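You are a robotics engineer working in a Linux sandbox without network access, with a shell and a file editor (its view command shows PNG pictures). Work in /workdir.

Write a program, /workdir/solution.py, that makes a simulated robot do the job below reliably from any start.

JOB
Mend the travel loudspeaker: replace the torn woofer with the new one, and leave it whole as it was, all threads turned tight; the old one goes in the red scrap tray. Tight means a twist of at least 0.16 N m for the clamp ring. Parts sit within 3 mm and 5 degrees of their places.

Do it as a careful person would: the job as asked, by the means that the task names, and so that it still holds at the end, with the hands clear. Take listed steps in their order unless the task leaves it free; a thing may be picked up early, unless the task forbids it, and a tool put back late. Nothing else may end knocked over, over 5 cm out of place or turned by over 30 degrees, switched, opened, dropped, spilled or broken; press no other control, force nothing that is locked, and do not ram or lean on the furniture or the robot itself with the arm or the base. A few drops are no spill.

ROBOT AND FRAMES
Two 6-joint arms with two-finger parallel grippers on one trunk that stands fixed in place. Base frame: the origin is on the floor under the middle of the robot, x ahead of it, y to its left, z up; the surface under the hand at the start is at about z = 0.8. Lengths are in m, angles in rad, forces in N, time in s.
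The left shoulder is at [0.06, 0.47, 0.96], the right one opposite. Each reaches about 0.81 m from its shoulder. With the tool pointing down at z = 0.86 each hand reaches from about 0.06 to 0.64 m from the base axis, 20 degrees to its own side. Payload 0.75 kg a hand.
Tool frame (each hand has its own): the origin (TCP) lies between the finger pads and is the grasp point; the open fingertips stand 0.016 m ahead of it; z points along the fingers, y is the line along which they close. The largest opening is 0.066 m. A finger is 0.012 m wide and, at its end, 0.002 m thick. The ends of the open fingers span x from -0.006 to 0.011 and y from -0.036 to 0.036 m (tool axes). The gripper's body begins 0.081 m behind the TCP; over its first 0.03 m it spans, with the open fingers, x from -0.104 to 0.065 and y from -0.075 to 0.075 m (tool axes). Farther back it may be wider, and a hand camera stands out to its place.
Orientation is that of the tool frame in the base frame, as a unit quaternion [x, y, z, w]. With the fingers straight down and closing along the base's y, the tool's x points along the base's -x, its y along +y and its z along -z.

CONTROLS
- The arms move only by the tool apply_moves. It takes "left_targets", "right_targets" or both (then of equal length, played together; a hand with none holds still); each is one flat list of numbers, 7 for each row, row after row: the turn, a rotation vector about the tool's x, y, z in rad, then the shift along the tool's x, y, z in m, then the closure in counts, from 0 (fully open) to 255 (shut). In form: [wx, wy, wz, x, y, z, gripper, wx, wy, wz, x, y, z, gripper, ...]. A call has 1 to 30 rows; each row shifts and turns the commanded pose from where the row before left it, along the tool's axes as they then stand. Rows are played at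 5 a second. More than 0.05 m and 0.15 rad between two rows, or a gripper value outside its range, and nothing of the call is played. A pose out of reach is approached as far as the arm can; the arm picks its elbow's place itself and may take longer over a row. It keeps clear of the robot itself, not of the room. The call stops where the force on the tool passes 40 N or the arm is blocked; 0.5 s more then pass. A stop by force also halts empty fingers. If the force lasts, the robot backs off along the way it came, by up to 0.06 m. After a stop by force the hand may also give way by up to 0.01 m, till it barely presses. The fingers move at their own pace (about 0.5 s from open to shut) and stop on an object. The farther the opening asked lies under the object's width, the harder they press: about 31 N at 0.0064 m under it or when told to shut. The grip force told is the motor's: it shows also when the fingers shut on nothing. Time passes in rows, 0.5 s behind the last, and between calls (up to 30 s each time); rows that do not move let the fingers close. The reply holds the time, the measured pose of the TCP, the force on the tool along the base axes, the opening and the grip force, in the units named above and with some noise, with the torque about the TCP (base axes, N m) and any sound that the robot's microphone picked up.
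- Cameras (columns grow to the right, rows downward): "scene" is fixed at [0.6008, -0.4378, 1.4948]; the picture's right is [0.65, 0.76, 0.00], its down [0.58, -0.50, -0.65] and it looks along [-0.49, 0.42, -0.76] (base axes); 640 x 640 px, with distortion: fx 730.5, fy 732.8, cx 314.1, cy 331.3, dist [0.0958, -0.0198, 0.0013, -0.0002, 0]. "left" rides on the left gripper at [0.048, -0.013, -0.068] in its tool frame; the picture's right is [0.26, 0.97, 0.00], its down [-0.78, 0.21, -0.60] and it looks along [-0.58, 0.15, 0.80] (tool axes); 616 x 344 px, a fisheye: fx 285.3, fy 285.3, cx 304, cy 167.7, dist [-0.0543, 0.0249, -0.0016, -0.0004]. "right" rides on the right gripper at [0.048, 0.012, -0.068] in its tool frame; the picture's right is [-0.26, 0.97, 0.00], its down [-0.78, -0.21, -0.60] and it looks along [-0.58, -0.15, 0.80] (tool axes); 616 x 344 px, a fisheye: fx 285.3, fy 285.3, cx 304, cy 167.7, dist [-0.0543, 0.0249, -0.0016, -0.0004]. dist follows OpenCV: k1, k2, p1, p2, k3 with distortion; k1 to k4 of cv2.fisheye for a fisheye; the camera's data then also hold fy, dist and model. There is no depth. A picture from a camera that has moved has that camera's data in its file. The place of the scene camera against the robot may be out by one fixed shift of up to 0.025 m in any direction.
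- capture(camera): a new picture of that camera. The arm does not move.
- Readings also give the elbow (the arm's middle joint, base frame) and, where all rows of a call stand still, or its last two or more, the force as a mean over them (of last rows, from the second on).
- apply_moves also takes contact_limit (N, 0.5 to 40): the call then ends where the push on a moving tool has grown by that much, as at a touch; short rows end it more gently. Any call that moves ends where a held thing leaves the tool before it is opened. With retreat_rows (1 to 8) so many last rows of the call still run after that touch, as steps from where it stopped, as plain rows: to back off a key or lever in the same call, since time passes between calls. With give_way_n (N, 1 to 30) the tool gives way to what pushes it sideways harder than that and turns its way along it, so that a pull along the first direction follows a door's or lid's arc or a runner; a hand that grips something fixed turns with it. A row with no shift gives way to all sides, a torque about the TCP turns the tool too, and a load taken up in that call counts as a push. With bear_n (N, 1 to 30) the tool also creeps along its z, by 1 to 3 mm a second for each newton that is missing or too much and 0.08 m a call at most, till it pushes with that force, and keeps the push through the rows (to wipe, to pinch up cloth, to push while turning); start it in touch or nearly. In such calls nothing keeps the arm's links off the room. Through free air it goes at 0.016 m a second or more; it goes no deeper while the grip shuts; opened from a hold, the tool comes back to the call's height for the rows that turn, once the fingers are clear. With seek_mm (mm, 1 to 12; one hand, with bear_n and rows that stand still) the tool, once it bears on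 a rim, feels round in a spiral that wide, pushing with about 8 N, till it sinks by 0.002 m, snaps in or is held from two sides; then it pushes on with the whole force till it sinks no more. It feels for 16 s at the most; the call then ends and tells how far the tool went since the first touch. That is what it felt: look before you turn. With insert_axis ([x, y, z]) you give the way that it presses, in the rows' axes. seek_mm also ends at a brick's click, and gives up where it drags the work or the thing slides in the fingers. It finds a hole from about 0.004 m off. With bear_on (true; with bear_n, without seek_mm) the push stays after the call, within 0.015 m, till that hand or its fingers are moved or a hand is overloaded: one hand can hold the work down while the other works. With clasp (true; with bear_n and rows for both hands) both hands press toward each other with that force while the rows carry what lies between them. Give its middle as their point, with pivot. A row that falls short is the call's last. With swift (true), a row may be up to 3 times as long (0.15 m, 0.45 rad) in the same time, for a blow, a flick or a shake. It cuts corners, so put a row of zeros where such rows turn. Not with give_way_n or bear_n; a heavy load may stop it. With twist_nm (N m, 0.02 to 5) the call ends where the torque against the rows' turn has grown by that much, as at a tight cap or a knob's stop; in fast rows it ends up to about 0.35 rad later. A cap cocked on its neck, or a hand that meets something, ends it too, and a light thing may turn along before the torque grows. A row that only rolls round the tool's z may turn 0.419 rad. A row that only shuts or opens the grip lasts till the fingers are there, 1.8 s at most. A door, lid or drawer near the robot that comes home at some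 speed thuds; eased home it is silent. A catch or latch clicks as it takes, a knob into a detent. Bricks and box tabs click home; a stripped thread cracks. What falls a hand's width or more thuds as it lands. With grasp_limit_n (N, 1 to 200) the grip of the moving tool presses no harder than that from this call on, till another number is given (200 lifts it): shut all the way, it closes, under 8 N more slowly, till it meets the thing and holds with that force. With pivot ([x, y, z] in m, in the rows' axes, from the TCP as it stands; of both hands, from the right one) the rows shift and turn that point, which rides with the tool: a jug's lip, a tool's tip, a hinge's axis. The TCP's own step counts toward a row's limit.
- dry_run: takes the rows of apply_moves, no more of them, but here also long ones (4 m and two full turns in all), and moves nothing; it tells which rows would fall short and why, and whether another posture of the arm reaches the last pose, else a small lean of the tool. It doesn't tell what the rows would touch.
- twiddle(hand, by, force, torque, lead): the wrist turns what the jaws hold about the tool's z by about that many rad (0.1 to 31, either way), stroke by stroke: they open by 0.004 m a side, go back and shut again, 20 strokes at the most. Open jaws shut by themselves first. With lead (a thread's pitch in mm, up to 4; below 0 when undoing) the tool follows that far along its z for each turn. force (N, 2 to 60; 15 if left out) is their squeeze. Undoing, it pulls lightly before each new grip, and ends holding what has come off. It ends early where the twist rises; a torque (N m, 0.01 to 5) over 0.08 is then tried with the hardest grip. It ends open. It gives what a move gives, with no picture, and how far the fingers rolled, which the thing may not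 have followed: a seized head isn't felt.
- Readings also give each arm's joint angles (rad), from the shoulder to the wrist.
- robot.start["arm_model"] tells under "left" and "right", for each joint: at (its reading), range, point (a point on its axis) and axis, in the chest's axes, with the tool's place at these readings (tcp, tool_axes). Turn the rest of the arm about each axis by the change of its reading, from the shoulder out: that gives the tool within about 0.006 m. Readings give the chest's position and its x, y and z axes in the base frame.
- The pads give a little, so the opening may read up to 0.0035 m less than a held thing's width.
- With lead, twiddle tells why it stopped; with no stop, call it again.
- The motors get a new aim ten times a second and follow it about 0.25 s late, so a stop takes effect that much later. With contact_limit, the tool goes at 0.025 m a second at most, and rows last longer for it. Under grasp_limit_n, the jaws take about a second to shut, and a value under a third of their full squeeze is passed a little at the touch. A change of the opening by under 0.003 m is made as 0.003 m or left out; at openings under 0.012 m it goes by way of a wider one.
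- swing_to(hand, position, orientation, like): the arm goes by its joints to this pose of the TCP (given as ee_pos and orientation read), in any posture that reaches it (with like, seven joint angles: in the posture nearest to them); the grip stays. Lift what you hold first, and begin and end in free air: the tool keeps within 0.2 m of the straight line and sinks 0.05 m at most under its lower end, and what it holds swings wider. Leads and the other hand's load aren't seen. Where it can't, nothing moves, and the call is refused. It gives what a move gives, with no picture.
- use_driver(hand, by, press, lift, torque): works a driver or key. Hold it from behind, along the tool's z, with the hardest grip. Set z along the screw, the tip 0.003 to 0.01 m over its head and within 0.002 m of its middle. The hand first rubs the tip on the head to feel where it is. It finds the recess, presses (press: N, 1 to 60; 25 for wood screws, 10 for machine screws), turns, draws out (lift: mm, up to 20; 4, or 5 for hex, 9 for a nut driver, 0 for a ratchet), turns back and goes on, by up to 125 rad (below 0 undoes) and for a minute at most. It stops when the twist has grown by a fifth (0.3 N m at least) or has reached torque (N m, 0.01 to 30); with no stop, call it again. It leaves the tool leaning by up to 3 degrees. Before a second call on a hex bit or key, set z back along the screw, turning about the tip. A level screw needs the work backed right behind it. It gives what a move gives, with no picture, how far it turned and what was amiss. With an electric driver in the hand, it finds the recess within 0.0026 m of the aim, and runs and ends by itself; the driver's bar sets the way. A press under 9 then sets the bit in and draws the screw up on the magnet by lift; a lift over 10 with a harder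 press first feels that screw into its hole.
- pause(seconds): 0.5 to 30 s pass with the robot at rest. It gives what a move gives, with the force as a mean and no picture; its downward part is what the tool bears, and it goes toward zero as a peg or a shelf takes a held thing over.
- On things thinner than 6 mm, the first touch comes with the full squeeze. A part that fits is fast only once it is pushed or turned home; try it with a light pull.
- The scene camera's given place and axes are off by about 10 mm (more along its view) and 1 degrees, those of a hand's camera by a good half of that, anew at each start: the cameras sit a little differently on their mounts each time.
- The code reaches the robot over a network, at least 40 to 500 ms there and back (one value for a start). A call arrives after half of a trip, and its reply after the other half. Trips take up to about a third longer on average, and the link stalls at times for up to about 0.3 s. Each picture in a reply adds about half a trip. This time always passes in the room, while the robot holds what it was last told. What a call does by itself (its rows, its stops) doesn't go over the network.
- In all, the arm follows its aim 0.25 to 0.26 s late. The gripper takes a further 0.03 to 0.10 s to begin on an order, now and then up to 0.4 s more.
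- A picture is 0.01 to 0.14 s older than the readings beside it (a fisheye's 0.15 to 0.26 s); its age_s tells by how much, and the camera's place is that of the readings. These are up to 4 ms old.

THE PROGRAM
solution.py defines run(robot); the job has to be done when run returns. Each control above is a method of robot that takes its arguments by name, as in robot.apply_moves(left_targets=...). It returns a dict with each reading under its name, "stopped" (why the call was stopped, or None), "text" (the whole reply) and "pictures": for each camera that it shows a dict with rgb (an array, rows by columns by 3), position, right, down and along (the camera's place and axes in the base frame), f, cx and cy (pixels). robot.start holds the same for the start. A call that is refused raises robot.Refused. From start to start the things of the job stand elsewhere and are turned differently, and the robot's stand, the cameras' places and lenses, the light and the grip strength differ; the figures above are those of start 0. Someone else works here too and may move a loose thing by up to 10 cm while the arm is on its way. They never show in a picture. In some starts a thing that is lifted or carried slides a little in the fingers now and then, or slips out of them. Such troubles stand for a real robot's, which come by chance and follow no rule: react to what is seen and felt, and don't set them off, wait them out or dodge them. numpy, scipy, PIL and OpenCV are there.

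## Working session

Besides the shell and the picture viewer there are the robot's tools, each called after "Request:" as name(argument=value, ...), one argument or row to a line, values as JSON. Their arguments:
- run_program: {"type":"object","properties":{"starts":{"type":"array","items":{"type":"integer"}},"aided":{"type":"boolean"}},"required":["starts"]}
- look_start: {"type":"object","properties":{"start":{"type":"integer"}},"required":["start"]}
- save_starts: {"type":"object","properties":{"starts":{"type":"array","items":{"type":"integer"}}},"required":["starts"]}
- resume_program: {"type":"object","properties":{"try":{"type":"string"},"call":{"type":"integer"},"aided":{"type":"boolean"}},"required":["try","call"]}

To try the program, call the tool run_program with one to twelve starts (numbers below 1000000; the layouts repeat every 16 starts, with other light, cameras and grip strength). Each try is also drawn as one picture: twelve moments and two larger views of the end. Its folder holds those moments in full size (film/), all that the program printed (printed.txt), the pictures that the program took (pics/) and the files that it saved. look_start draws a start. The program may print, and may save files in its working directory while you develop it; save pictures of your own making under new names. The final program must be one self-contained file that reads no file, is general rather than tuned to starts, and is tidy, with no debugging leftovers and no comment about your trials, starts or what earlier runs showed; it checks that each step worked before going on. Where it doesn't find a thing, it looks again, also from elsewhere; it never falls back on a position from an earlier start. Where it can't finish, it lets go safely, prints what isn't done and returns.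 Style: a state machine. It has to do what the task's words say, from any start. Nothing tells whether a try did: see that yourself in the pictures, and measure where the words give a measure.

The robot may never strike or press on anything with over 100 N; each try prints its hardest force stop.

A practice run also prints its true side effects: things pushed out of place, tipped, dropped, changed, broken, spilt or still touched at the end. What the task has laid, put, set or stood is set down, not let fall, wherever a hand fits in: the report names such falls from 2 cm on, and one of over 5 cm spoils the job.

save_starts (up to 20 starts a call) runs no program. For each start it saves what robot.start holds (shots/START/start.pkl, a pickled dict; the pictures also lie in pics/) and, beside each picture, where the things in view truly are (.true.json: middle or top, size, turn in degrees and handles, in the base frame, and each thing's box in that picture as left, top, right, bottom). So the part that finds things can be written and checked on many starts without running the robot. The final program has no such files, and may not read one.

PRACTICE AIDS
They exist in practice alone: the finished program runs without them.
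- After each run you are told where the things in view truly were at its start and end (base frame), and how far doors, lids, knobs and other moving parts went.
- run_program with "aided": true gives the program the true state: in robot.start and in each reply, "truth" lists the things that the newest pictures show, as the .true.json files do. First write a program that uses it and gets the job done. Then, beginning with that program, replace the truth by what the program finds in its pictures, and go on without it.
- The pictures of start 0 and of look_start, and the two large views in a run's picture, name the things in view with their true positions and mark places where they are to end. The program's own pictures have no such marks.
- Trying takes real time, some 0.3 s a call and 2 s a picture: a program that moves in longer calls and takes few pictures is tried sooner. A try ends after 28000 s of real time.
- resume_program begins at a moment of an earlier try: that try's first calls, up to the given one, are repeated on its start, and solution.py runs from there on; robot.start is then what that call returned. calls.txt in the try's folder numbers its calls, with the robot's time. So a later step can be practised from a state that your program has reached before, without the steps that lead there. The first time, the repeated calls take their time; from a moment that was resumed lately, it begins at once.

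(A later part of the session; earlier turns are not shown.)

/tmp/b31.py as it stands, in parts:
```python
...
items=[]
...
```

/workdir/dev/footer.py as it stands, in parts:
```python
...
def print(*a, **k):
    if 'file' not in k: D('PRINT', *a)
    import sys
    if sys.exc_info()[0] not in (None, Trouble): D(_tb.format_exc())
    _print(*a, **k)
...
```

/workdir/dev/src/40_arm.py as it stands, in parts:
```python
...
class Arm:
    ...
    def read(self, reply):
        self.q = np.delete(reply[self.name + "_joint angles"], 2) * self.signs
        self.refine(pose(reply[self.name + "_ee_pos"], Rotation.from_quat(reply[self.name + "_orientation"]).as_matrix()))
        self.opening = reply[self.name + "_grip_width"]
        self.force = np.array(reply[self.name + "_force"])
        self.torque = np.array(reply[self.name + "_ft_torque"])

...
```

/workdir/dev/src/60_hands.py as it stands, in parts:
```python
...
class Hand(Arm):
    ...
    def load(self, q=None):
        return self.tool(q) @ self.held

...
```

```bash
cd /workdir; for r in 063 064 065 066; do echo == $r; grep -h CYCLE runs/${r}_start14/dbg.txt | cut -c1-220; done; python3 dev/calls.py 068_start18 230 242; python3 dev/calls.py 062_start14 260 270; python3 dev/calls.py 062_start0 243 252
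```

```text
== 063
== 064
[278 p12 t551] CYCLE 0 aim [ 0. -0.] true [-1.  0. 22.] drop: case [0. 0. 0.] woofer 0 t0 ring z856 t0  | grip: case [0. 0. 0.] woofer 0 t0 ring z856 t0  | lift: case [1. 0. 5.] woofer 15 t0 ring z880 t3 KICK
== 065
[288 p12 t564] CYCLE 0 aim [ 0. -0.] true [-1. -1. 21.] drop: case [0. 0. 0.] woofer 0 t0 ring z856 t0  | grip: case [0. 1. 0.] woofer 1 t0 ring z856 t0  | lift: case [0. 0. 0.] woofer 0 t0 ring z881 t1 
[326 p21 t616] CYCLE 1 aim [-0.  0.] true [ 0.  0. 22.] drop: case [0. 0. 0.] woofer 0 t0 ring z856 t0  | grip: case [0. 0. 0.] woofer 0 t0 ring z856 t0  | lift: case [11. -5. 24.] woofer 26 t0 ring z880 t1 KICK
[370 p30 t675] CYCLE 2 aim [-0.  0.] true [ 1.  0. 23.] drop: case [1. 0. 0.] woofer 1 t0 ring z856 t0  | grip: case [0. 0. 0.] woofer 0 t0 ring z856 t0  | lift: case [20.  4. 36.] woofer 52 t0 ring z881 t1 KICK
== 066
[280 p12 t551] CYCLE 0 aim [-0.  0.] true [ 0. -1. 21.] drop: case [0. 0. 0.] woofer 0 t0 ring z856 t0  | 
[317 p22 t599] CYCLE 1 aim [-0. -0.] true [ 0. -1. 20.] drop: case [0. 0. 0.] woofer 0 t0 ring z856 t0  | 
[357 p32 t652] CYCLE 2 aim [0. 0.] true [ 0. -1. 21.] drop: case [0. 0. 0.] woofer 0 t0 ring z856 t0  | 
[396 p42 t703] CYCLE 3 aim [-0. -0.] true [ 0. -1. 22.] drop: case [0. 0. 0.] woofer 0 t0 ring z856 t0  | 
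[439 p52 t761] CYCLE 4 aim [-0. -0.] true [ 1. -1. 21.] drop: case [0. 0. 0.] woofer 0 t0 ring z856 t0  | 
[480 p62 t814] CYCLE 5 aim [ 0. -0.] true [ 1. -1. 23.] drop: case [0. 0. 0.] woofer 0 t0 ring z856 t0  | 
[527 p72 t874] CYCLE 6 aim [0.4 0.9] true [ 1.  0. 24.] drop: case [0. 0. 0.] woofer -1 t0 ring z856 t0  | 
[571 p82 t931] CYCLE 7 aim [ 0.8 -0.6] true [ 2. -1. 22.] drop: case [ 0. -1.  1.] woofer 1 t0 ring z856 t0  | 
[618 p92 t990] CYCLE 8 aim [ 0.9 -0.4] true [ 1. -1. 23.] drop: case [0. 0. 0.] woofer 0 t0 ring z856 t0  | 
[660 p102 t1045] CYCLE 9 aim [0.8 0.6] true [ 1.  0. 22.] drop: case [0. 0. 0.] woofer 0 t0 ring z856 t0  | 
[710 p112 t1110] CYCLE 10 aim [ 0.8 -0.7] true [ 2. -1. 20.] drop: case [0. 0. 0.] woofer 1 t0 ring z856 t0  | 
[756 p122 t1169] CYCLE 11 aim [-0.6 -0.8] true [ 0. -2. 22.] drop: case [1. 0. 0.] woofer 1 t0 ring z856 t0  | 
[795 p132 t1220] CYCLE 12 aim [-0.8 -0.6] true [ 0.  0. 19.] drop: case [0. 0. 0.] woofer 0 t0 ring z856 t0  | 
230 swing r n0 t397 p[407. -59.1 885.5] q5 0.55 F[ 3 3 -1] Tz0.01 w48.9
231 apply r n5 t398 p[406.6 -60.2 878.3] q5 0.55 F[1 0 1] Tz-0.03 w48.9
232 apply r n2 t399 p[406.1 -59.4 877.5] q5 0.55 F[-2 -3 0] Tz0.02 w48.9
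233 apply r n2 t400 p[407. -59.3 877.5] q5 0.55 F[-1 -1 -1] Tz0.01 w48.9
234 apply r n2 t401 p[407.1 -59.3 877.6] q5 0.55 F[1 1 0] Tz0.00 w48.9
235 apply r n1 t402 p[408.1 -59. 878.3] q5 0.55 F[1 1 0] Tz-0.02 w66.0 {'grasp_limit_n': 200}
236 apply r n4 t404 p[407.3 -59.6 882.4] q5 0.55 F[ 0 0 -2] Tz-0.01 w66.0
237 look r louds [507 -75 826] y-153 t2 | grill [368 27 810] y-119 t0 | ring [534 -62 858] y-20 t2 | torn [322 126 816] y30 t0 | new [534 -62 846] y110 t2
238 apply r n28 t411 p[542.2 -89. 917.4] q5 1.97 F[-4 -3 0] Tz0.02 w66.0
239 look r 
240 apply r n30 t418 p[531.8 -74.3 912. ] q5 -1.21 F[ 3 2 -1] Tz-0.02 w66.0
241 apply r n14 t421 p[530.6 -67.5 904.2] q5 -2.62 F[1 1 2] Tz-0.01 w66.0
242 look r 
260 apply l n2 t526 p[437.8 57.9 877.8] q5 -1.69 F[ 3 -3 1] Tz0.03 w49.3
261 apply l n2 t527 p[436.1 60.3 876.7] q5 -1.69 F[ 1 -2 0] Tz-0.01 w49.3
262 apply l n2 t528 p[436.9 59.6 878.3] q5 -1.69 F[-1 2 -1] Tz0.01 w49.3
263 apply l n2 t529 p[437.4 59. 878.2] q5 -1.69 F[ 2 -3 1] Tz0.00 w49.3
264 apply l n2 t530 p[436.7 59.5 877.2] q5 -1.69 F[ 0 -1 1] Tz0.01 w49.3
265 apply l n2 t532 p[436.4 60.1 878.1] q5 -1.69 F[-1 2 -1] Tz-0.02 w49.3
266 apply l n1 t533 p[436.6 59.8 878.1] q5 -1.69 F[ 2 -3 1] Tz0.01 w66.1 {'grasp_limit_n': 200}
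267 apply l n4 t534 p[436.8 59.8 886.8] q5 -1.69 F[-1 1 -2] Tz-0.03 w66.1
268 look l louds [623 86 838] y43 t164 | grill [379 124 810] y-149 t0 | ring [593 62 816] y37 t164 | torn [388 240 816] y-14 t0 | new [595 64 823] y25 t164
269 swing l n0 t537 p[435.7 59.8 884.6] q5 -1.69 F[ 4 -4 1] Tz-0.01 w66.1
270 apply l n9 t539 p[434.8 60.6 910.7] q5 -1.70 F[ 0 0 -2] Tz-0.02 w66.1
243 apply r n2 t429 p[ 350.1 -189. 887.5] q5 -1.92 F[-1 -1 0] Tz0.03 w49.7
244 swing r n0 t430 p[ 350.1 -188.9 887.6] q5 -1.92 F[1 0 0] Tz0.02 w49.7
245 apply r n5 t432 p[ 350.4 -188. 875.2] q5 -1.92 F[1 1 1] Tz-0.01 w49.7
246 apply r n2 t433 p[ 350. -190.2 874.2] q5 -1.91 F[ 0 0 -1] Tz0.02 w49.7
247 apply r n2 t434 p[ 350.2 -189.6 875.6] q5 -1.91 F[ 2 2 -1] Tz0.02 w49.7
248 apply r n2 t435 p[ 350.5 -189. 876. ] q5 -1.91 F[ 0 -1 -2] Tz0.01 w49.7
249 apply r n1 t436 p[ 351.5 -188. 878.6] q5 -1.91 F[1 2 0] Tz0.00 w65.9 {'grasp_limit_n': 200} stopped in row 1 (right hand): the force on the tool passed
250 swing l n0 t437 p[ 346. 471.5 1049.2] q5 1.49 F[0 1 0] Tz0.02 w65.9
251 swing r n0 t438 p[ 351.3 -188. 878.3] q5 -1.91 F[0 0 0] Tz0.04 w65.9
252 apply r n2 t439 p[ 351.3 -188. 878.4] q5 -1.91 F[0 0 0] Tz0.03 w65.9
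```

```bash
cd /workdir; sed -n 228,240p runs/068_start22/calls.txt | cut -c1-300; python3 - <<'E'
import pickle,numpy as np
np.set_printoptions(precision=4,suppress=True,linewidth=200)
L,V=pickle.load(open('/workdir/runs/068_start22/log.pkl','rb'))
for i in range(222,238):
    m,k,r=L[i]
    print(i+1,m,{a:(np.round(np.reshape(b,(-1,7)),4).tolist() if 'targets' in a else b) for a,b in k.items()} if i>232 else '', r.get('t'))
    if i in(234,235): print(r['text'])
    if r.get('truth') and i in (223,226,233,234,235):
        for t in r['truth']:
            if t['name'] in('clamp ring','new woofer','travel loudspeaker'): print('    ',t)
E
```

```text
228 384.6 s apply_moves
229 385.4 s swing_to
230 387.1 s apply_moves
231 388.1 s apply_moves
232 389.1 s apply_moves
233 390.2 s apply_moves
234 391.2 s apply_moves
235 392.2 s apply_moves
236 392.9 s apply_moves
237 393.8 s swing_to
238 394.6 s swing_to
239 395.4 s apply_moves
240 396.2 s apply_moves
223 apply_moves  380.2
224 capture  None
     {'name': 'travel loudspeaker', 'centre': [0.36, -0.162, 0.824], 'size': [0.132, 0.062, 0.048], 'yaw': -74.0, 'tilt': 0, 'foot_top_z': [0.8, 0.848]}
     {'name': 'new woofer', 'centre': [0.352, -0.132, 0.843], 'size': [0.04, 0.04, 0.025], 'yaw': 128.0, 'tilt': 0, 'foot_top_z': [0.831, 0.856]}
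     {'name': 'clamp ring', 'centre': [0.352, -0.132, 0.877], 'size': [0.051, 0.05, 0.016], 'yaw': -62.0, 'tilt': 1, 'foot_top_z': [0.868, 0.885]}
225 swing_to  381.5
226 apply_moves  382.6
227 apply_moves  383.6
     {'name': 'travel loudspeaker', 'centre': [0.36, -0.162, 0.824], 'size': [0.132, 0.062, 0.048], 'yaw': -74.0, 'tilt': 0, 'foot_top_z': [0.8, 0.848]}
     {'name': 'new woofer', 'centre': [0.352, -0.132, 0.843], 'size': [0.04, 0.04, 0.025], 'yaw': 128.0, 'tilt': 0, 'foot_top_z': [0.831, 0.856]}
     {'name': 'clamp ring', 'centre': [0.352, -0.132, 0.875], 'size': [0.051, 0.05, 0.016], 'yaw': -62.0, 'tilt': 1, 'foot_top_z': [0.867, 0.884]}
228 apply_moves  384.6
229 swing_to  385.4
230 apply_moves  387.1
231 apply_moves  388.1
232 apply_moves  389.1
233 apply_moves  390.2
234 apply_moves {'right_targets': [[0.0009, -0.0057, -0.001, -0.0013, 0.0001, -0.0013, 255.0], [0.0, 0.0, 0.0, 0.0, 0.0, 0.0, 255.0]]} 391.2
     {'name': 'travel loudspeaker', 'centre': [0.36, -0.162, 0.824], 'size': [0.132, 0.062, 0.048], 'yaw': -74.0, 'tilt': 0, 'foot_top_z': [0.8, 0.848]}
     {'name': 'new woofer', 'centre': [0.352, -0.132, 0.843], 'size': [0.04, 0.04, 0.025], 'yaw': 128.0, 'tilt': 0, 'foot_top_z': [0.831, 0.856]}
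     {'name': 'clamp ring', 'centre': [0.351, -0.133, 0.864], 'size': [0.051, 0.05, 0.016], 'yaw': -62.0, 'tilt': 1, 'foot_top_z': [0.855, 0.873]}
235 apply_moves {'right_targets': [[0.0, 0.0, 0.0, 0.0, 0.0, 0.0, 0.0]], 'grasp_limit_n': 200} 392.2
t: 392.2
left_ee_pos: [0.3455, 0.4711, 1.0475]
left_orientation: [0.252, 0.962, 0.028, 0.099]
left_force: [0.3, -0.2, -0.5]
left_mean force: [-0.01, 0.09, -0.35]
left_ft_torque: [0.0, 0.04, -0.02]
left_grip_width: 0.066
left_finger_force: 0.0
left_joint angles: [0.0, -0.377, 0.0, 2.007, -0.005, 1.306, -0.511]
left_elbow: [0.0051, 0.4699, 1.2612]
right_ee_pos: [0.3541, -0.1308, 0.8773]
right_orientation: [-0.104, 0.988, -0.004, -0.112]
right_force: [1.3, 1.7, -1.3]
right_mean force: [0.57, 0.76, 0.03]
right_ft_torque: [-0.02, 0.01, 0.03]
right_grip_width: 0.066
right_finger_force: 0.0
right_joint angles: [0.796, 0.541, 0.0, 1.419, 0.14, 1.361, 0.543]
right_elbow: [0.2042, -0.323, 1.1861]
right joints allow a turn about the tool's z of: [2.443, -3.491]
chest position: [0.0, -0.0001, 0.96]
chest axes: [[1.0, 0.0, 0.0], [0.0, 1.0, 0.0], [0.0, 0.0, 1.0]]
     {'name': 'travel loudspeaker', 'centre': [0.362, -0.156, 0.825], 'size': [0.132, 0.062, 0.048], 'yaw': -81.0, 'tilt': 3, 'foot_top_z': [0.8, 0.851]}
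     {'name': 'new woofer', 'centre': [0.355, -0.127, 0.847], 'size': [0.04, 0.04, 0.025], 'yaw': 100.0, 'tilt': 7, 'foot_top_z': [0.831, 0.863]}
     {'name': 'clamp ring', 'centre': [0.355, -0.125, 0.857], 'size': [0.051, 0.05, 0.016], 'yaw': -67.0, 'tilt': 3, 'foot_top_z': [0.848, 0.866]}
236 apply_moves {'right_targets': [[-0.0128, -0.0168, -0.0026, 0.0002, 0.0022, -0.0102, 0.0], [-0.0, 0.0001, -0.0005, 0.0009, 0.0001, -0.0039, 0.0], [-0.0, 0.0001, -0.0005, 0.0009, 0.0001, -0.0039, 0.0], [0.0, 0.0, 0.0, 0.0, 0.0, 0.0, 0.0]]} 392.9
t: 392.9
left_ee_pos: [0.3455, 0.4712, 1.0475]
left_orientation: [0.251, 0.962, 0.028, 0.099]
left_force: [0.9, -0.1, 0.0]
left_ft_torque: [0.0, 0.03, -0.01]
left_grip_width: 0.066
left_finger_force: 0.0
left_joint angles: [0.0, -0.377, 0.0, 2.007, -0.005, 1.306, -0.511]
left_elbow: [0.0051, 0.4699, 1.2612]
right_ee_pos: [0.2806, -0.1145, 0.9433]
right_orientation: [-0.178, 0.935, 0.101, -0.29]
right_force: [-1.5, 0.0, -1.7]
right_ft_torque: [0.01, -0.09, -0.09]
right_grip_width: 0.066
right_finger_force: 0.1
right_joint angles: [0.789, 0.482, 0.0, 1.403, 0.492, 1.649, 0.353]
right_elbow: [0.195, -0.3341, 1.1982]
right joints allow a turn about the tool's z of: [2.618, -3.316]
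chest position: [0.0, -0.0001, 0.96]
chest axes: [[1.0, 0.0, 0.0], [0.0, 1.0, 0.0], [0.0, 0.0, 1.0]]
heard: thud, thud
stops so far: 1, the hardest at 142 N
stopped in row 1 (right hand): the force on the tool passed its limit at 142 N (the readings are from after the stop); the commanded pose is now the measured one
     {'name': 'travel loudspeaker', 'centre': [-1.463, -0.098, 0.878], 'size': [0.132, 0.062, 0.048], 'yaw': -111.0, 'tilt': 42, 'foot_top_z': [0.839, 0.917]}
     {'name': 'new woofer', 'centre': [-1.048, 0.461, 1.703], 'size': [0.04, 0.04, 0.025], 'yaw': -30.0, 'tilt': 105, 'foot_top_z': [1.678, 1.727]}
     {'name': 'clamp ring', 'centre': [-1.471, -0.062, 0.902], 'size': [0.051, 0.05, 0.016], 'yaw': -105.0, 'tilt': 42, 'foot_top_z': [0.878, 0.927]}
237 swing_to {'hand': 'left', 'position': [0.34575260207172476, 0.4711999192548705, 1.0537307711321757], 'orientation': [0.2508233684459074, 0.961405125110902, 0.030599496637841832, 0.1088645675022423], 'like': [-0.0018886699196254764, -0.3897920904054051, 0.0, 1.9988996286724359, -0.0039385462348187445, 1.3058670632545872, -0.5116976444235597]} 393.8
238 swing_to {'hand': 'right', 'position': [0.27973374778955445, -0.11196093953357178, 0.9572603293316096], 'orientation': [-0.1848158220082722, 0.9337906620928645, 0.11611012464971199, -0.2835428543931317], 'like': [0.7876462334324734, 0.4561333541515581, 0.0, 1.3964127800554633, 0.5081234492521696, 1.6567506481744034, 0.3452364406789756]} 394.6
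```

```bash
cd /workdir; cat > dev/raw43.py <<'E'
import numpy as np
VAR = 'VARIANT'
def show(tag, rep):
    T = {t['name']: t for t in rep.get('truth') or [] if 'centre' in t}
    s = ' | '.join(f"{n[:4]} {np.round(np.array(T[n]['centre'])*1e3).astype(int)} y{T[n]['yaw']:.0f} t{T[n]['tilt']}" for n in ('travel loudspeaker', 'clamp ring', 'new woofer') if n in T)
    print(tag, rep.get('t'), rep.get('right_grip_width'), s, rep.get('stopped'))
def row(robot, g, n=1, z=0.0, **k):
    return robot.apply_moves(right_targets=[0, 0, 0, 0, 0, z, g] * n, **k)
def run(robot):
    show('start', robot.start)
    if VAR == 'pause': show('pause', robot.pause(seconds=0.5))
    if VAR == 'soft':
        show('limit', row(robot, 255, 3, grasp_limit_n=3))
        show('open', row(robot, 50))
    show('open', row(robot, 0, grasp_limit_n=200))
    for _ in range(3): show('look', robot.capture(camera='right'))
    show('pause', robot.pause(seconds=1))
E
sed 's/VARIANT/same/' dev/raw43.py > solution.py
```

```text
(no output)
```

Request:
resume_program(
  try="068_start22",
  call=234,
  aided=true,
)

```text
start 22: the program ran to its end; ended at 395 s after 5 calls; force stops 0; side effects: ts woofer on the floor; picture: runs/069_start22/film.png
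truly, at the start (base frame, m): travel loudspeaker middle [0.36, -0.161, 0.824], turned -75.0 degrees; new woofer middle [0.262, -0.065, 0.812], turned 167.0 degrees; clamp ring middle [0.352, -0.132, 0.851], turned -75.0 degrees; round grille middle [0.352, -0.132, 0.852], turned -75.0 degrees; torn woofer middle [0.352, -0.132, 0.843], turned -75.0 degrees; red scrap tray top [0.326, 0.034, 0.804], turned 96.0 degrees; scrap tray middle [0.326, 0.034, 0.812], turned 96.0 degrees; screw tray middle [0.55, -0.355, 0.804], turned -90.0 degrees; battery link middle [0.574, -0.389, 0.804], turned -82.0 degrees; bottom cover middle [0.601, -0.05, 0.802], turned -88.0 degrees; right-channel speaker middle [0.652, -0.342, 0.805], turned -90.0 degrees; fault note middle [0.61, 0.07, 0.802], turned -82.0 degrees; index card middle [0.54, 0.215, 0.801], turned 0.0 degrees; rubber stamp middle [0.645, 0.185, 0.833], turned -90.0 degrees; port board middle [0.682, -0.492, 0.817], turned -90.0 degrees; five point driver middle [0.775, -0.331, 0.872], turned -90.0 degrees
truly, at the end (base frame, m): travel loudspeaker middle [-1.543, -0.465, 0.766], turned 46.0 degrees; new woofer middle [0.263, 0.629, 0.022], turned -91.0 degrees; clamp ring middle [-1.564, -0.486, 0.798], turned 52.0 degrees; round grille middle [0.398, -0.055, 0.81], turned -90.0 degrees; torn woofer middle [0.327, 0.036, 0.816], turned -120.0 degrees; red scrap tray top [0.326, 0.035, 0.804], turned 96.0 degrees; scrap tray middle [0.326, 0.035, 0.812], turned 96.0 degrees; bottom cover middle [0.601, -0.05, 0.802], turned -88.0 degrees; screw tray middle [0.55, -0.355, 0.804], turned -90.0 degrees; fault note middle [0.61, 0.07, 0.802], turned -82.0 degrees; index card middle [0.54, 0.215, 0.801], turned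 0.0 degrees
truly, parts that move: laptop lid turns from 0 (shut) to 125 (open) degrees: -0 at the start, -0 to -0 on the way, -0 at the end
start 391.2 0.0492 trav [ 360 -162  824] y-74 t0 | clam [ 351 -133  864] y-62 t1 | new  [ 352 -132  843] y128 t0 None
open 392.2 0.066 trav [ 362 -155  826] y-81 t2 | clam [ 356 -124  857] y-67 t2 | new  [ 357 -125  848] y98 t6 None
look None None trav [ 362 -155  824] y-79 t1 | clam [ 356 -124  856] y-66 t1 | new  [ 355 -124  845] y106 t2 None
look None None trav [-1579  -195   909] y130 t71 | clam [-1585  -235   928] y132 t71 | new  [-1425   623  1501] y-128 t119 None
look None None trav [-1629  -332   809] y105 t97 | clam [-1633  -367   836] y56 t97 | new  [-1650   797   955] y138 t75 None
pause 394.9 0.066 trav [-1543  -465   766] y46 t2 | clam [-1564  -486   798] y52 t2 | new  [239 665  46] y-60 t74 None
```

```bash
cd /workdir; sed 's/VARIANT/pause/' dev/raw43.py > solution.py
```

```text
(no output)
```

Request:
resume_program(
  try="068_start22",
  call=234,
  aided=true,
)

```text
start 22: the program ran to its end; ended at 396 s after 6 calls; force stops 0; side effects: none; picture: runs/070_start22/film.png
truly, at the start (base frame, m): travel loudspeaker middle [0.36, -0.161, 0.824], turned -75.0 degrees; new woofer middle [0.262, -0.065, 0.812], turned 167.0 degrees; clamp ring middle [0.352, -0.132, 0.851], turned -75.0 degrees; round grille middle [0.352, -0.132, 0.852], turned -75.0 degrees; torn woofer middle [0.352, -0.132, 0.843], turned -75.0 degrees; red scrap tray top [0.326, 0.034, 0.804], turned 96.0 degrees; scrap tray middle [0.326, 0.034, 0.812], turned 96.0 degrees; screw tray middle [0.55, -0.355, 0.804], turned -90.0 degrees; battery link middle [0.574, -0.389, 0.804], turned -82.0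 degrees; bottom cover middle [0.601, -0.05, 0.802], turned -88.0 degrees; right-channel speaker middle [0.652, -0.342, 0.805], turned -90.0 degrees; fault note middle [0.61, 0.07, 0.802], turned -82.0 degrees; index card middle [0.54, 0.215, 0.801], turned 0.0 degrees; rubber stamp middle [0.645, 0.185, 0.833], turned -90.0 degrees; port board middle [0.682, -0.492, 0.817], turned -90.0 degrees; five point driver middle [0.775, -0.331, 0.872], turned -90.0 degrees
truly, at the end (base frame, m): travel loudspeaker middle [0.359, -0.162, 0.824], turned -75.0 degrees; new woofer middle [0.352, -0.132, 0.843], turned 111.0 degrees; clamp ring middle [0.351, -0.132, 0.856], turned -64.0 degrees; round grille middle [0.398, -0.055, 0.81], turned -90.0 degrees; torn woofer middle [0.327, 0.036, 0.816], turned -120.0 degrees; red scrap tray top [0.326, 0.035, 0.804], turned 96.0 degrees; scrap tray middle [0.326, 0.035, 0.812], turned 96.0 degrees; bottom cover middle [0.601, -0.05, 0.802], turned -88.0 degrees; screw tray middle [0.55, -0.355, 0.804], turned -90.0 degrees; fault note middle [0.61, 0.07, 0.802], turned -82.0 degrees; right-channel speaker middle [0.652, -0.342, 0.805], turned -90.0 degrees; index card middle [0.54, 0.215, 0.801], turned 0.0 degrees; rubber stamp middle [0.645, 0.185, 0.833], turned -90.0 degrees
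start 391.2 0.0492 trav [ 360 -162  824] y-74 t0 | clam [ 351 -133  864] y-62 t1 | new  [ 352 -132  843] y128 t0 None
pause 392.3 0.0492 trav [ 360 -162  824] y-74 t0 | clam [ 351 -133  864] y-62 t1 | new  [ 352 -132  843] y128 t0 None
open 393.3 0.066 trav [ 359 -162  824] y-75 t0 | clam [ 351 -132  856] y-64 t0 | new  [ 352 -132  843] y111 t0 None
look None None trav [ 359 -162  824] y-75 t0 | clam [ 351 -132  856] y-64 t0 | new  [ 352 -132  843] y111 t0 None
look None None trav [ 359 -162  824] y-75 t0 | clam [ 351 -132  856] y-64 t0 | new  [ 352 -132  843] y111 t0 None
look None None trav [ 359 -162  824] y-75 t0 | clam [ 351 -132  856] y-64 t0 | new  [ 352 -132  843] y111 t0 None
pause 395.5 0.066 trav [ 359 -162  824] y-75 t0 | clam [ 351 -132  856] y-64 t0 | new  [ 352 -132  843] y111 t0 None
```

```bash
cd /workdir; for r in 026 027 028 029; do ls -d runs/${r}_*; cat runs/${r}_*/dbg.txt | grep -v -e learn -e settle | cut -c1-200 | head -50; done; tail -5 runs/066_start14/dbg.txt | cut -c1-250
```

```text
runs/026_start12
[310 p1 t413] [-0.6  1.1  7. ] ring 344 18 863 t1 case 352 -11 -76 w 344 18 843 232
[314 p2 t416] [0.3 1.  5.1] ring 345 18 861 t1 case 352 -11 -76 w 344 18 843 232
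[319 p3 t420] [1.6 0.1 6.5] ring 346 17 862 t1 case 352 -11 -76 w 344 18 843 232
[324 p4 t425] [1.  1.9 4.1] ring 345 21 862 t1 case 355 -10 -70 w 344 19 843 239
[329 p5 t429] [3.2 0.1 6.9] ring 347 19 864 t1 case 355 -10 -70 w 344 19 843 239
[334 p6 t434] [2.8 1.5 4.8] ring 347 21 862 t1 case 355 -10 -70 w 345 20 844 238
[339 p7 t438] [1.5 0.1 5.4] ring 346 19 863 t1 case 355 -10 -70 w 345 20 843 238
[344 p8 t442] [-0.3  0.5  5.4] ring 344 19 863 t1 case 355 -10 -70 w 345 20 843 238
[348 p9 t445] [-1.5  0.9  4.7] ring 343 20 862 t1 case 355 -10 -70 w 344 20 843 239
[353 p10 t450] [-1.4 -0.1  7.7] ring 343 18 865 t1 case 355 -10 -70 w 343 20 843 240
[357 p11 t453] [-3.2  1.2  4.6] ring 341 20 862 t1 case 355 -10 -70 w 343 20 844 240
[362 p12 t458] [-4.7  0.9  7.3] ring 339 20 867 t11 case 342 7 -93 w 344 39 843 208
[367 p13 t462] [-0.1  1.4  5.2] ring 344 21 866 t11 case 342 7 -93 w 344 39 843 208
[372 p14 t466] [-0.5  2.4  5.6] ring 343 22 866 t11 case 342 7 -93 w 344 39 843 208
[377 p15 t471] [-0.7  3.6  6.5] ring 343 23 867 t11 case 342 7 -93 w 344 39 843 208
[381 p16 t474] [-0.7  4.9  4.6] ring 343 24 865 t11 case 342 7 -93 w 344 39 843 208
[386 p17 t478] [-0.8  1.   4.8] ring 343 21 865 t10 case 342 7 -93 w 344 39 843 208
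[391 p18 t483] [ 0.4 -1.5  4.8] ring 344 18 865 t10 case 342 7 -93 w 344 39 843 208
[396 p19 t487] [-0.1 -3.5  7.4] ring 344 16 868 t10 case 342 7 -93 w 344 39 843 208
[401 p20 t491] [-0.1  0.7  4.6] ring 344 20 865 t11 case 342 7 -93 w 344 39 843 208
runs/027_start12
[309 p1 t415] ring 427 61 820 t31 case 352 -11 -76 w 344 18 843 t0 232
[315 p3 t425] open ring 427 61 820 t31 case 352 -11 -76 w 344 18 843 t0 232
[317 p4 t427] shut ring 427 61 820 t31 case 351 -12 -76 w 343 18 844 t1 231
[319 p5 t428] 0 0 0 [-0.3  0.  10. ] ring 427 61 820 t31 case 351 -12 -76 w 343 18 844 t1 231
[321 p6 t430] 1.5 0 0 [-3.6  7.4  7.5] ring 427 61 820 t31 case 351 -12 -76 w 343 18 844 t1 230
[323 p7 t431] -1.5 0 0 [ 3.8 -1.9 14.8] ring 427 61 820 t31 case 351 -12 -76 w 343 18 843 t0 230
[325 p8 t433] 0 1.5 0 [ 6.  -6.9 13.1] ring 427 61 820 t31 case 351 -12 -76 w 343 18 843 t0 230
[327 p9 t434] 0 -1.5 0 [-1.6  4.7  4.4] ring 427 61 820 t31 case 351 -12 -76 w 343 18 844 t0 230
[329 p10 t437] 0 0 0.7 [ 1.3 -2.4  9.9] ring 427 61 820 t31 case 351 -12 -76 w 343 18 843 t0 -91
[331 p11 t440] 0 0 -0.7 [ 4.  -4.4 12.5] ring 427 61 820 t31 case 351 -11 -76 w 343 18 844 t0 190
[333 p12 t442] 0 0 0 [-2.8  3.1  1.7] ring 427 61 820 t31 case 351 -11 -75 w 342 20 844 t0 228
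[335 p13 t444] 3 0 0 [-4.4  5.8  3.8] ring 427 61 820 t31 case 351 -11 -75 w 342 20 844 t0 228
[337 p14 t446] 5 0 0 [-3.9  3.2  5.7] ring 427 61 820 t31 case 351 -11 -75 w 343 19 844 t0 228
[339 p15 t447] -3 0 0 [ 5.6 -3.6 12.3] ring 427 61 820 t31 case 351 -11 -75 w 343 19 844 t0 228
[341 p16 t448] -5 0 0 [ 5.2 -3.  10.7] ring 427 61 820 t31 case 350 -11 -75 w 342 20 844 t0 229
[343 p17 t450] 0 4 0 [ 3.9 -7.4 10. ] ring 427 61 820 t31 case 350 -10 -75 w 342 20 844 t0 228
[345 p18 t452] 0 4 0.7 [-1.5  0.2  5.2] ring 427 61 820 t31 case 350 -9 -74 w 341 22 844 t0 -94
[347 p19 t454] 0 -4 0.7 [-4.6 10.   5.7] ring 427 61 820 t31 case 350 -9 -74 w 342 20 844 t1 -93
[349 p20 t457] 0 -4 -0.7 [ 0.7  3.7 11.6] ring 427 61 820 t31 case 352 -12 -75 w 345 17 844 t0 188
[351 p21 t460] 0 0 0 [ 2.7 -3.8 11.6] ring 427 61 820 t31 case 352 -12 -75 w 344 18 844 t0 227
[354 p22 t462] open ring 427 61 820 t31 case 352 -12 -75 w 344 18 843 t0 227
runs/028_start12
[260 p3 t363] Traceback (most recent call last):
  File "solution.py", line 1168, in run
    try: _run(_Proxy(robot))
         ~~~~^^^^^^^^^^^^^^^
  File "solution.py", line 1103, in run
    held = (inverse(P.tool()) @ see_part(P.look(), RING, P.tool() @ held, 0.006, 0.002, 3).frame)[:3, 3]
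                                ^^^^^^^^^^^^^^^^^^^^^^^^^^^^^^^^^^^^^^^^^^^^^^^^^^^^^^^^^^^^^^^^
AttributeError: 'NoneType' object has no attribute 'frame'

runs/029_start12
[265 p4 t370] ring 250 21 842 t0 y100 w-r -2 -2 z812 t0 y157
[268 p5 t372] ring 247 19 837 t1 y100 w-r 1 0 z812 t0 y157
[273 p6 t378] down ring 248 19 826 t0 y100 w-r 0 0 z812 t0 y157
[275 p7 t379] 4 1 ring 248 19 824 t1 y100 w-r 0 0 z812 t0 y157
[277 p8 t380] 4 1 ring 247 21 824 t1 y100 w-r 1 -2 z812 t0 y157
[279 p9 t381] 4 1 ring 247 21 823 t1 y100 w-r 1 -2 z812 t0 y157
[281 p10 t383] 4 1 ring 246 22 823 t1 y100 w-r 1 -2 z812 t0 y157
[283 p11 t384] 4 1 ring 246 23 823 t1 y100 w-r 1 -3 z812 t0 y157
[285 p12 t385] 4 1 ring 245 24 823 t1 y100 w-r 1 -2 z812 t0 y158
[287 p13 t386] 4 1 ring 245 24 823 t1 y100 w-r 1 -2 z812 t0 y158
[289 p14 t387] 4 1 ring 244 26 822 t2 y100 w-r 1 -3 z812 t0 y158
[291 p15 t389] 4 -1 ring 244 26 822 t2 y100 w-r 1 -2 z812 t0 y158
[293 p16 t390] 4 -1 ring 244 26 822 t2 y100 w-r 1 -2 z812 t0 y158
[295 p17 t391] 4 -1 ring 245 24 822 t1 y100 w-r 0 0 z812 t0 y158
[297 p18 t392] 4 -1 ring 245 24 822 t1 y100 w-r 0 0 z812 t0 y158
[299 p19 t394] 4 -1 ring 245 23 822 t1 y100 w-r 0 1 z812 t0 y158
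[301 p20 t395] 4 -1 ring 245 23 822 t1 y100 w-r 0 1 z812 t0 y158
[303 p21 t396] 4 -1 ring 246 22 822 t1 y100 w-r -1 2 z812 t0 y158
[305 p22 t397] 4 -1 ring 246 21 822 t1 y100 w-r -1 3 z813 t0 y158
[307 p23 t398] 4 -1 ring 247 20 822 t1 y100 w-r -1 2 z812 t0 y158
[309 p24 t400] 4 -1 ring 247 17 822 t1 y100 w-r -1 3 z812 t0 y158
[311 p25 t401] 4 -1 ring 248 17 821 t1 y100 w-r -1 2 z812 t0 y158
[313 p26 t402] 4 -1 ring 248 17 821 t1 y100 w-r -1 2 z812 t0 y158
[315 p27 t404] 0 1 ring 248 17 821 t1 y100 w-r -1 2 z812 t0 y158
[317 p28 t405] 0 1 ring 249 16 821 t1 y100 w-r -1 2 z812 t0 y158
[319 p29 t406] 0 1 ring 249 16 821 t1 y100 w-r -1 2 z812 t0 y158
[321 p30 t407] 0 1 ring 251 17 821 t1 y100 w-r -2 1 z812 t0 y157
[323 p31 t408] 0 1 ring 252 18 820 t1 y100 w-r -3 0 z812 t0 y156
[325 p32 t410] 0 1 ring 253 18 820 t1 y100 w-r -2 0 z812 t0 y156
[327 p33 t411] 0 1 ring 253 19 820 t1 y100 w-r -2 -1 z813 t1 y156
[329 p34 t412] 0 1 ring 253 18 820 t1 y101 w-r -2 0 z813 t1 y156
[331 p35 t413] 0 -1 ring 253 18 820 t1 y101 w-r -2 0 z813 t1 y156
[333 p36 t415] 0 -1 ring 254 18 820 t1 y101 w-r -3 0 z813 t1 y156
[335 p37 t416] 0 -1 ring 254 18 820 t1 y101 w-r -3 0 z813 t1 y157
[337 p38 t417] 0 -1 ring 254 18 820 t1 y101 w-r -3 0 z813 t0 y157
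[339 p39 t418] 0 -1 ring 253 18 820 t1 y101 w-r -2 0 z812 t0 y157
[341 p40 t420] 0 -1 ring 252 17 820 t1 y100 w-r -1 1 z813 t0 y157
[343 p41 t421] 0 -1 ring 252 17 820 t1 y100 w-r -1 1 z813 t0 y157
[345 p42 t422] 0 -1 ring 252 17 820 t1 y100 w-r -1 1 z813 t0 y157
[347 p43 t423] 0 -1 ring 251 17 820 t1 y100 w-r 0 1 z813 t0 y157
[349 p44 t424] 0 -1 ring 250 16 820 t1 y100 w-r -1 1 z813 t0 y158
[351 p45 t426] 0 -1 ring 247 15 820 t1 y100 w-r 2 2 z813 t0 y158
[353 p46 t427] 0 -1 ring 247 15 820 t1 y100 w-r 2 1 z813 t0 y158
[355 p47 t428] 5 1 ring 246 15 820 t1 y83 w-r 2 -1 z813 t0 y151
[357 p48 t430] 5 1 ring 246 15 820 t0 y66 w-r 2 -2 z813 t0 y142
[359 p49 t431] 5 1 ring 246 15 820 t0 y48 w-r 1 -2 z813 t0 y139
    ~~~~~~~~~~~~^^^^^^^^^^^^
  File "solution.py", line 2305, in check_seat
    raise Trouble(f"the {part.name} does not sit right")
<run_path>.Trouble: the clamp ring does not sit right
```

```bash
cd /workdir; cat dev/e23.py dev/e24.py | cut -c1-220
```

```text
def line(P):
    T = _NOW['truth']; L = T['travel loudspeaker']; r = T['clamp ring']; w = T['new woofer']
    return f"ring {r['centre'][0]*1e3:.0f} {r['centre'][1]*1e3:.0f} {r['centre'][2]*1e3:.0f} t{r['tilt']} case {L['centre'][0]*1e3:.0f} {L['centre'][1]*1e3:.0f} {L['yaw']:.0f} w {w['centre'][0]*1e3:.0f} {w['centre'][1]*1
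def run(robot):
    c = LOAD(robot); P = c.left; held, axes, S = c.held[:3, 3], c.axes, c.S
    axis = apply(S, Z * 0.0635) + np.array([0.0012, -0.0006, 0])
    P.settle(at(axis + Z * 0.007, axes, held), 0.0005, 0.001)
    for dx, dy in [(0, 0), (1, 0), (1.7, 0), (2.4, 0), (3, 0), (4, 0), (2, 0), (0, 0), (-1, 0), (-2, 0), (-3, 0), (-4, 0), (0, 0), (0, 1.5), (0, 3), (0, 4), (0, 0), (0, -2), (0, -4), (0, 0)]:
        P.settle(at(axis + np.array([dx, dy, 5.5]) * 1e-3, axes, held), 0.0005, 0.0012, 3); P.look(); D(((apply(P.tool(), held) - axis) * 1e3).round(1), line(P))
def line(P):
    T = _NOW['truth']; L = T['travel loudspeaker']; r = T['clamp ring']; w = T['new woofer']
    return f"ring {r['centre'][0]*1e3:.0f} {r['centre'][1]*1e3:.0f} {r['centre'][2]*1e3:.0f} t{r['tilt']} case {L['centre'][0]*1e3:.0f} {L['centre'][1]*1e3:.0f} {L['yaw']:.0f} w {w['centre'][0]*1e3:.0f} {w['centre'][1]*1
def run(robot):
    c = LOAD(robot); P = c.left; held, axes, S = c.held[:3, 3], c.axes, c.S
    axis = apply(S, Z * 0.056) + np.array([0.0007, 0.0003, 0])
    P.move(at(axis + Z * 0.045, axes, held)); spot = np.array([0.42, 0.06, TABLE + 0.016])
    P.move(at(spot + Z * 0.08, axes, held)); P.move(at(spot + Z * 0.01, axes, held), rest=1); P.move(at(spot - Z * 0.003, axes, held), step=0.004, rest=1)
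    P.play([P.q - P.sag(P.q)], rest=1); P.set_opening(WIDEST); c.rise(P); P.look(); D(line(P))
    axes = hand_axes(-1.0, 0); pad = np.array([0.003, 0, 0.016])
    c.travel(P, P.joints_for(at(axis + Z * 0.02, axes, pad)))
    s = see_part(P.look(), NEW, pose(axis), 0.01, 0.002, 2); axis[:2] = s.frame[:2, 3]
    P.settle(at(axis - Z * 0.0055, axes, pad)); P.look(); D('open', line(P))
    P.set_opening(0.0); P.look(); D('shut', line(P)); CK(c, 'woofer_gripped')
    T0 = P.tool()
    for dx, dy, a in [(0, 0, 0), (1.5, 0, 0), (-1.5, 0, 0), (0, 1.5, 0), (0, -1.5, 0), (0, 0, 0.7), (0, 0, -0.7), (0, 0, 0), (3, 0, 0), (5, 0, 0), (-3, 0, 0), (-5, 0, 0), (0, 4, 0), (0, 4, 0.7), (0, -4, 0.7), (0, -4, -0.
        T = pose(axis + np.array([dx, dy, 0]) * 1e-3) @ flat_pose(0, 0, 0, a) @ pose(-axis) @ T0
        q = P.joints_for(T, P.q); lead = np.sign(q - P.q) * FRICTION_BAND * (abs(q - P.q) > LEAST_STEP) * [1, 0, 1, 1, 1, 1]
        P.play([q + lead - P.sag(q) + P.load_aim(-Z * 8)], rest=2); P.look(); D(dx, dy, a, P.force, line(P))
    P.play([P.q - P.sag(P.q)], rest=1); P.set_opening(WIDEST); P.look(); D('open', line(P))
```

```bash
cd /workdir; cat > /tmp/drops2.py <<'E'
import pickle,glob,re,numpy as np,os
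from scipy.spatial.transform import Rotation as R
np.set_printoptions(precision=1,suppress=True,linewidth=220,floatmode='fixed')
def T(r): return {t['name']:t for t in r.get('truth') or [] if 'centre' in t}
rows=[]
for d in sorted(glob.glob('/workdir/runs/0[4-9]*')+glob.glob('/workdir/runs/1*')):
    if not os.path.exists(d+'/log.pkl') or not os.path.exists(d+'/dbg.txt'): continue
    txt=open(d+'/dbg.txt').read()
    if 'SEAT_RING' not in txt: continue
    LOG=pickle.load(open(d+'/log.pkl','rb'))[0]
    first=int(txt.split()[0][1:]); off=first if first>2 else 0
    marks=[(int(a),b) for a,b in re.findall(r'^\[(\d+) p\d+ t\d+\] ===== (\w+)',txt,re.M)]
    for (a,n),(b,_) in zip(marks,marks[1:]):
        if n!='SEAT_RING': continue
        for i in range(a-off+13,min(b-off,len(LOG))):
            m,k,r=LOG[i]
            if m!='apply_moves': continue
            arm='left' if 'left_targets' in k else 'right'
            if np.reshape(k[arm+'_targets'],(-1,7))[-1,6]==0 and 'grasp_limit_n' in k:
                t0,t1=T(LOG[i-1][2]),T(r)
                if not all(x in t0 and x in t1 for x in('clamp ring','new woofer','travel loudspeaker')): print(d,'no truth'); break
                c=lambda t,n:np.array(t[n]['centre'])*1e3
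                y=np.radians(t0['travel loudspeaker']['yaw']); ax=c(t0,'travel loudspeaker')[:2]-31*np.array([np.cos(y),np.sin(y)])
                kick=abs(t1['new woofer']['yaw']-t0['new woofer']['yaw'])>3 or t1['new woofer']['tilt']>1
                axis=ax if kick else (ax+c(t1,'clamp ring')[:2])/2
                # ring from several replies, corrected by tool motion
                p1=np.array(LOG[i-1][2][arm+'_ee_pos'])*1e3; est=[]
                for j in range(i-8,i):
                    rr=LOG[j][2]
                    if arm+'_ee_pos' in rr and 'clamp ring' in T(rr): est.append(c(T(rr),'clamp ring')+p1-np.array(rr[arm+'_ee_pos'])*1e3)
                ring=np.mean(est,axis=0)
                M=R.from_quat(r[arm+'_orientation']).as_matrix(); x=M[:2,0]/np.linalg.norm(M[:2,0]); B=np.array([x,[x[1],-x[0]]])
                e=B@(ring[:2]-axis); w=B@(c(t0,'new woofer')[:2]-axis); mv=B@(np.array(r[arm+'_ee_pos'])*1e3-p1)[:2]
                print('%-12s'%os.path.basename(d),arm[0],'w%.1f'%(LOG[i-1][2][arm+'_grip_width']*1e3),'off',e,'|%.1f|'%np.linalg.norm(e),'h %.1f'%(ring[2]-855.6),'t',t0['clamp ring']['tilt'],'woofer',w,'hand moved',mv,'lean %.0f'%np.degrees(np.arccos(-M[2,2])),'dyaw',t1['clamp ring']['yaw']-t0['clamp ring']['yaw'],'KICK' if kick else '')
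                rows.append(e); break
rows=np.array(rows[-24:]); print(rows.mean(0),rows.std(0))
E
python3 /tmp/drops2.py
```

```text
043_start2   r w49.1 off [-1.2 -0.7] |1.4| h 10.3 t 1 woofer [-0.7  0.7] hand moved [0.4 0.0] lean 2 dyaw 0.0 
049_start1   r w50.0 off [ 0.5 -0.4] |0.7| h 8.9 t 1 woofer [-1.2 -0.6] hand moved [-0.2 -0.8] lean 13 dyaw 0.0 
049_start2   r w50.3 off [-0.4  0.1] |0.4| h 9.6 t 1 woofer [-0.3  1.0] hand moved [-0.1  0.1] lean 2 dyaw 0.0 
050_start3   l w49.3 off [-0.3  1.0] |1.0| h 10.3 t 1 woofer [0.1 0.1] hand moved [-0.3 -0.1] lean 10 dyaw -3.0 KICK
050_start4   l w49.6 off [-1.5 -0.0] |1.5| h 8.9 t 0 woofer [-0.4 -1.1] hand moved [0.4 0.0] lean 7 dyaw 1.0 
050_start5   l w50.0 off [1.0 0.6] |1.1| h 9.6 t 1 woofer [1.1 0.8] hand moved [-0.3  0.6] lean 11 dyaw 0.0 
051_start11  l w50.4 off [-0.1  0.2] |0.2| h 8.5 t 1 woofer [-0.5  1.3] hand moved [0.0 0.0] lean 7 dyaw 1.0 
051_start6   r w50.3 off [-0.5 -0.2] |0.5| h 10.1 t 1 woofer [-0.6  0.5] hand moved [-0.2 -0.2] lean 10 dyaw 0.0 
057_start6   r w50.2 off [-0.6  0.3] |0.6| h 9.5 t 1 woofer [-0.5  1.2] hand moved [0.1 0.0] lean 3 dyaw 0.0 
057_start8   r w49.5 off [-0.4 -0.1] |0.4| h 10.1 t 0 woofer [-0.2  1.3] hand moved [-0.5  0.2] lean 8 dyaw 1.0 
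061_start7   r w50.2 off [0.4 0.4] |0.6| h 9.8 t 1 woofer [0.5 0.9] hand moved [ 1.0 -0.1] lean 8 dyaw 0.0 
062_start0   r w49.7 off [-1.0  0.1] |1.0| h 9.4 t 1 woofer [ 0.6 -0.4] hand moved [ 0.6 -1.3] lean 5 dyaw -3.0 KICK
062_start10  r w49.6 off [ 0.8 -0.7] |1.1| h 7.9 t 1 woofer [-0.1  0.6] hand moved [ 0.4 -0.2] lean 9 dyaw 0.0 
062_start12  l w50.2 off [-0.3 -0.7] |0.8| h 9.3 t 1 woofer [-0.1  0.2] hand moved [0.2 0.2] lean 2 dyaw 0.0 
062_start14  l w49.3 off [-1.8 -1.2] |2.2| h 10.2 t 0 woofer [ 0.8 -0.4] hand moved [0.0 0.4] lean 10 dyaw 282.0 KICK
062_start15  r w50.1 off [-0.4 -0.3] |0.5| h 9.1 t 1 woofer [-1.3 -0.3] hand moved [-0.1  0.2] lean 11 dyaw 0.0 
062_start2   r w49.1 off [-0.7 -2.0] |2.1| h 10.2 t 1 woofer [ 0.8 -1.0] hand moved [ 0.1 -0.0] lean 7 dyaw -2.0 
062_start9   l w49.6 off [-2.8  0.1] |2.8| h 9.0 t 0 woofer [-0.1  1.0] hand moved [-0.6  0.5] lean 10 dyaw 0.0 
067_start0   r w50.0 off [ 0.3 -0.2] |0.4| h 8.9 t 1 woofer [-0.7  0.4] hand moved [-0.0  0.1] lean 5 dyaw 0.0 
067_start13  r w50.4 off [ 0.3 -0.1] |0.3| h 8.5 t 0 woofer [-1.0  0.4] hand moved [ 0.1 -0.2] lean 2 dyaw 0.0 
067_start14  l w50.4 off [-0.4 -0.8] |0.9| h 8.1 t 1 woofer [0.3 0.5] hand moved [0.0 0.0] lean 10 dyaw 0.0 
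067_start15  r w50.1 off [0.4 0.2] |0.5| h 9.3 t 1 woofer [-0.5  0.9] hand moved [-0.0  0.2] lean 1 dyaw 0.0 
067_start17  r w50.0 off [ 0.0 -0.1] |0.1| h 9.0 t 1 woofer [-0.6  1.0] hand moved [0.0 0.0] lean 14 dyaw 0.0 
067_start19  l w49.4 off [-0.2 -0.4] |0.4| h 9.8 t 0 woofer [-0.9 -0.4] hand moved [0.1 0.2] lean 9 dyaw 0.0 
068_start18  r w48.9 off [0.8 0.1] |0.8| h 9.9 t 0 woofer [0.0 0.0] hand moved [-1.0 -0.0] lean 3 dyaw -63.0 KICK
068_start20  l w49.4 off [0.3 0.3] |0.4| h 9.2 t 1 woofer [0.5 0.5] hand moved [-1.0  0.2] lean 12 dyaw 0.0 
068_start21  l w50.0 off [0.2 0.3] |0.4| h 8.1 t 1 woofer [1.0 0.5] hand moved [-0.0 -0.2] lean 11 dyaw 0.0 
068_start22  r w49.2 off [ 0.4 -0.2] |0.5| h 8.2 t 1 woofer [-0.6  0.1] hand moved [0.3 0.6] lean 13 dyaw -5.0 KICK
068_start23  r w50.3 off [ 0.2 -0.0] |0.2| h 8.5 t 1 woofer [-0.1 -0.6] hand moved [-0.1 -0.0] lean 9 dyaw 0.0 
068_start24  r w49.6 off [0.2 0.5] |0.5| h 8.9 t 1 woofer [-0.5  0.6] hand moved [-1.0 -0.5] lean 11 dyaw 1.0 
068_start25  l w50.3 off [ 0.0 -0.5] |0.5| h 7.7 t 1 woofer [1.2 0.3] hand moved [-0.2 -0.3] lean 10 dyaw 0.0 
068_start26  r w49.9 off [-0.0  0.9] |0.9| h 8.1 t 0 woofer [-0.2  1.1] hand moved [0.0 0.0] lean 9 dyaw 0.0 
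068_start27  l w49.7 off [-0.0 -0.0] |0.0| h 7.4 t 1 woofer [-0.4 -0.9] hand moved [0.3 0.8] lean 4 dyaw 0.0 
068_start28  l w49.5 off [-0.1 -0.1] |0.2| h 9.5 t 1 woofer [ 0.1 -0.1] hand moved [-0.3  0.6] lean 3 dyaw 0.0 
[-0.1 -0.2] [0.8 0.6]
```

```bash
cd /workdir; sed 's/VARIANT/soft/; s/for _ in range(3)/for _ in range(1)/' dev/raw43.py > solution.py
```

```text
(no output)
```

Request:
resume_program(
  try="068_start22",
  call=234,
  aided=true,
)

```text
start 22: the program ran to its end; ended at 397 s after 5 calls; force stops 0; side effects: none; picture: runs/071_start22/film.png
truly, at the start (base frame, m): travel loudspeaker middle [0.36, -0.161, 0.824], turned -75.0 degrees; new woofer middle [0.262, -0.065, 0.812], turned 167.0 degrees; clamp ring middle [0.352, -0.132, 0.851], turned -75.0 degrees; round grille middle [0.352, -0.132, 0.852], turned -75.0 degrees; torn woofer middle [0.352, -0.132, 0.843], turned -75.0 degrees; red scrap tray top [0.326, 0.034, 0.804], turned 96.0 degrees; scrap tray middle [0.326, 0.034, 0.812], turned 96.0 degrees; screw tray middle [0.55, -0.355, 0.804], turned -90.0 degrees; battery link middle [0.574, -0.389, 0.804], turned -82.0 degrees; bottom cover middle [0.601, -0.05, 0.802], turned -88.0 degrees; right-channel speaker middle [0.652, -0.342, 0.805], turned -90.0 degrees; fault note middle [0.61, 0.07, 0.802], turned -82.0 degrees; index card middle [0.54, 0.215, 0.801], turned 0.0 degrees; rubber stamp middle [0.645, 0.185, 0.833], turned -90.0 degrees; port board middle [0.682, -0.492, 0.817], turned -90.0 degrees; five point driver middle [0.775, -0.331, 0.872], turned -90.0 degrees
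truly, at the end (base frame, m): travel loudspeaker middle [0.36, -0.162, 0.824], turned -74.0 degrees; new woofer middle [0.352, -0.132, 0.843], turned 128.0 degrees; clamp ring middle [0.351, -0.132, 0.856], turned -61.0 degrees; round grille middle [0.398, -0.055, 0.81], turned -90.0 degrees; torn woofer middle [0.327, 0.036, 0.816], turned -120.0 degrees; red scrap tray top [0.326, 0.035, 0.804], turned 96.0 degrees; scrap tray middle [0.326, 0.035, 0.812], turned 96.0 degrees; bottom cover middle [0.601, -0.05, 0.802], turned -88.0 degrees; screw tray middle [0.55, -0.355, 0.804], turned -90.0 degrees; fault note middle [0.61, 0.07, 0.802], turned -82.0 degrees; right-channel speaker middle [0.652, -0.342, 0.805], turned -90.0 degrees; index card middle [0.54, 0.215, 0.801], turned 0.0 degrees; rubber stamp middle [0.645, 0.185, 0.833], turned -90.0 degrees
start 391.2 0.0492 trav [ 360 -162  824] y-74 t0 | clam [ 351 -133  864] y-62 t1 | new  [ 352 -132  843] y128 t0 None
limit 392.4 0.0498 trav [ 360 -162  824] y-74 t0 | clam [ 351 -133  864] y-62 t1 | new  [ 352 -132  843] y128 t0 None
open 393.8 0.0528 trav [ 360 -162  824] y-74 t0 | clam [ 351 -132  856] y-61 t0 | new  [ 352 -132  843] y128 t0 None
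open 394.8 0.0657 trav [ 360 -162  824] y-74 t0 | clam [ 351 -132  856] y-61 t0 | new  [ 352 -132  843] y128 t0 None
look None None trav [ 360 -162  824] y-74 t0 | clam [ 351 -132  856] y-61 t0 | new  [ 352 -132  843] y128 t0 None
pause 396.6 0.0657 trav [ 360 -162  824] y-74 t0 | clam [ 351 -132  856] y-61 t0 | new  [ 352 -132  843] y128 t0 None
```

```bash
cd /workdir; cat > dev/raw43.py <<'E'
import numpy as np
VAR = 'VARIANT'
def show(tag, rep):
    T = {t['name']: t for t in rep.get('truth') or [] if 'centre' in t}
    s = ' | '.join(f"{n[:4]} {np.round(np.array(T[n]['centre'])*1e3).astype(int)} y{T[n]['yaw']:.0f} t{T[n]['tilt']}" for n in ('travel loudspeaker', 'clamp ring', 'new woofer') if n in T)
    print(tag, rep.get(ARM + '_grip_width'), s, rep.get('stopped'))
def row(robot, g, n=1, z=0.0, **k):
    return robot.apply_moves(**{ARM + '_targets': [0, 0, 0, 0, 0, z, g] * n}, **k)
def run(robot):
    global ARM
    ARM = 'left' if robot.start['left_grip_width'] < 0.06 else 'right'
    show('start', robot.start)
    if 'pause' in VAR: robot.pause(seconds=0.5)
    if 'soft' in VAR:
        row(robot, 255, 3, grasp_limit_n=3)
        row(robot, 50)
    else:
        row(robot, 0, grasp_limit_n=200)
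    show(VAR, robot.pause(seconds=1))
E
sed 's/VARIANT/pause/' dev/raw43.py > solution.py
```

```text
(no output)
```

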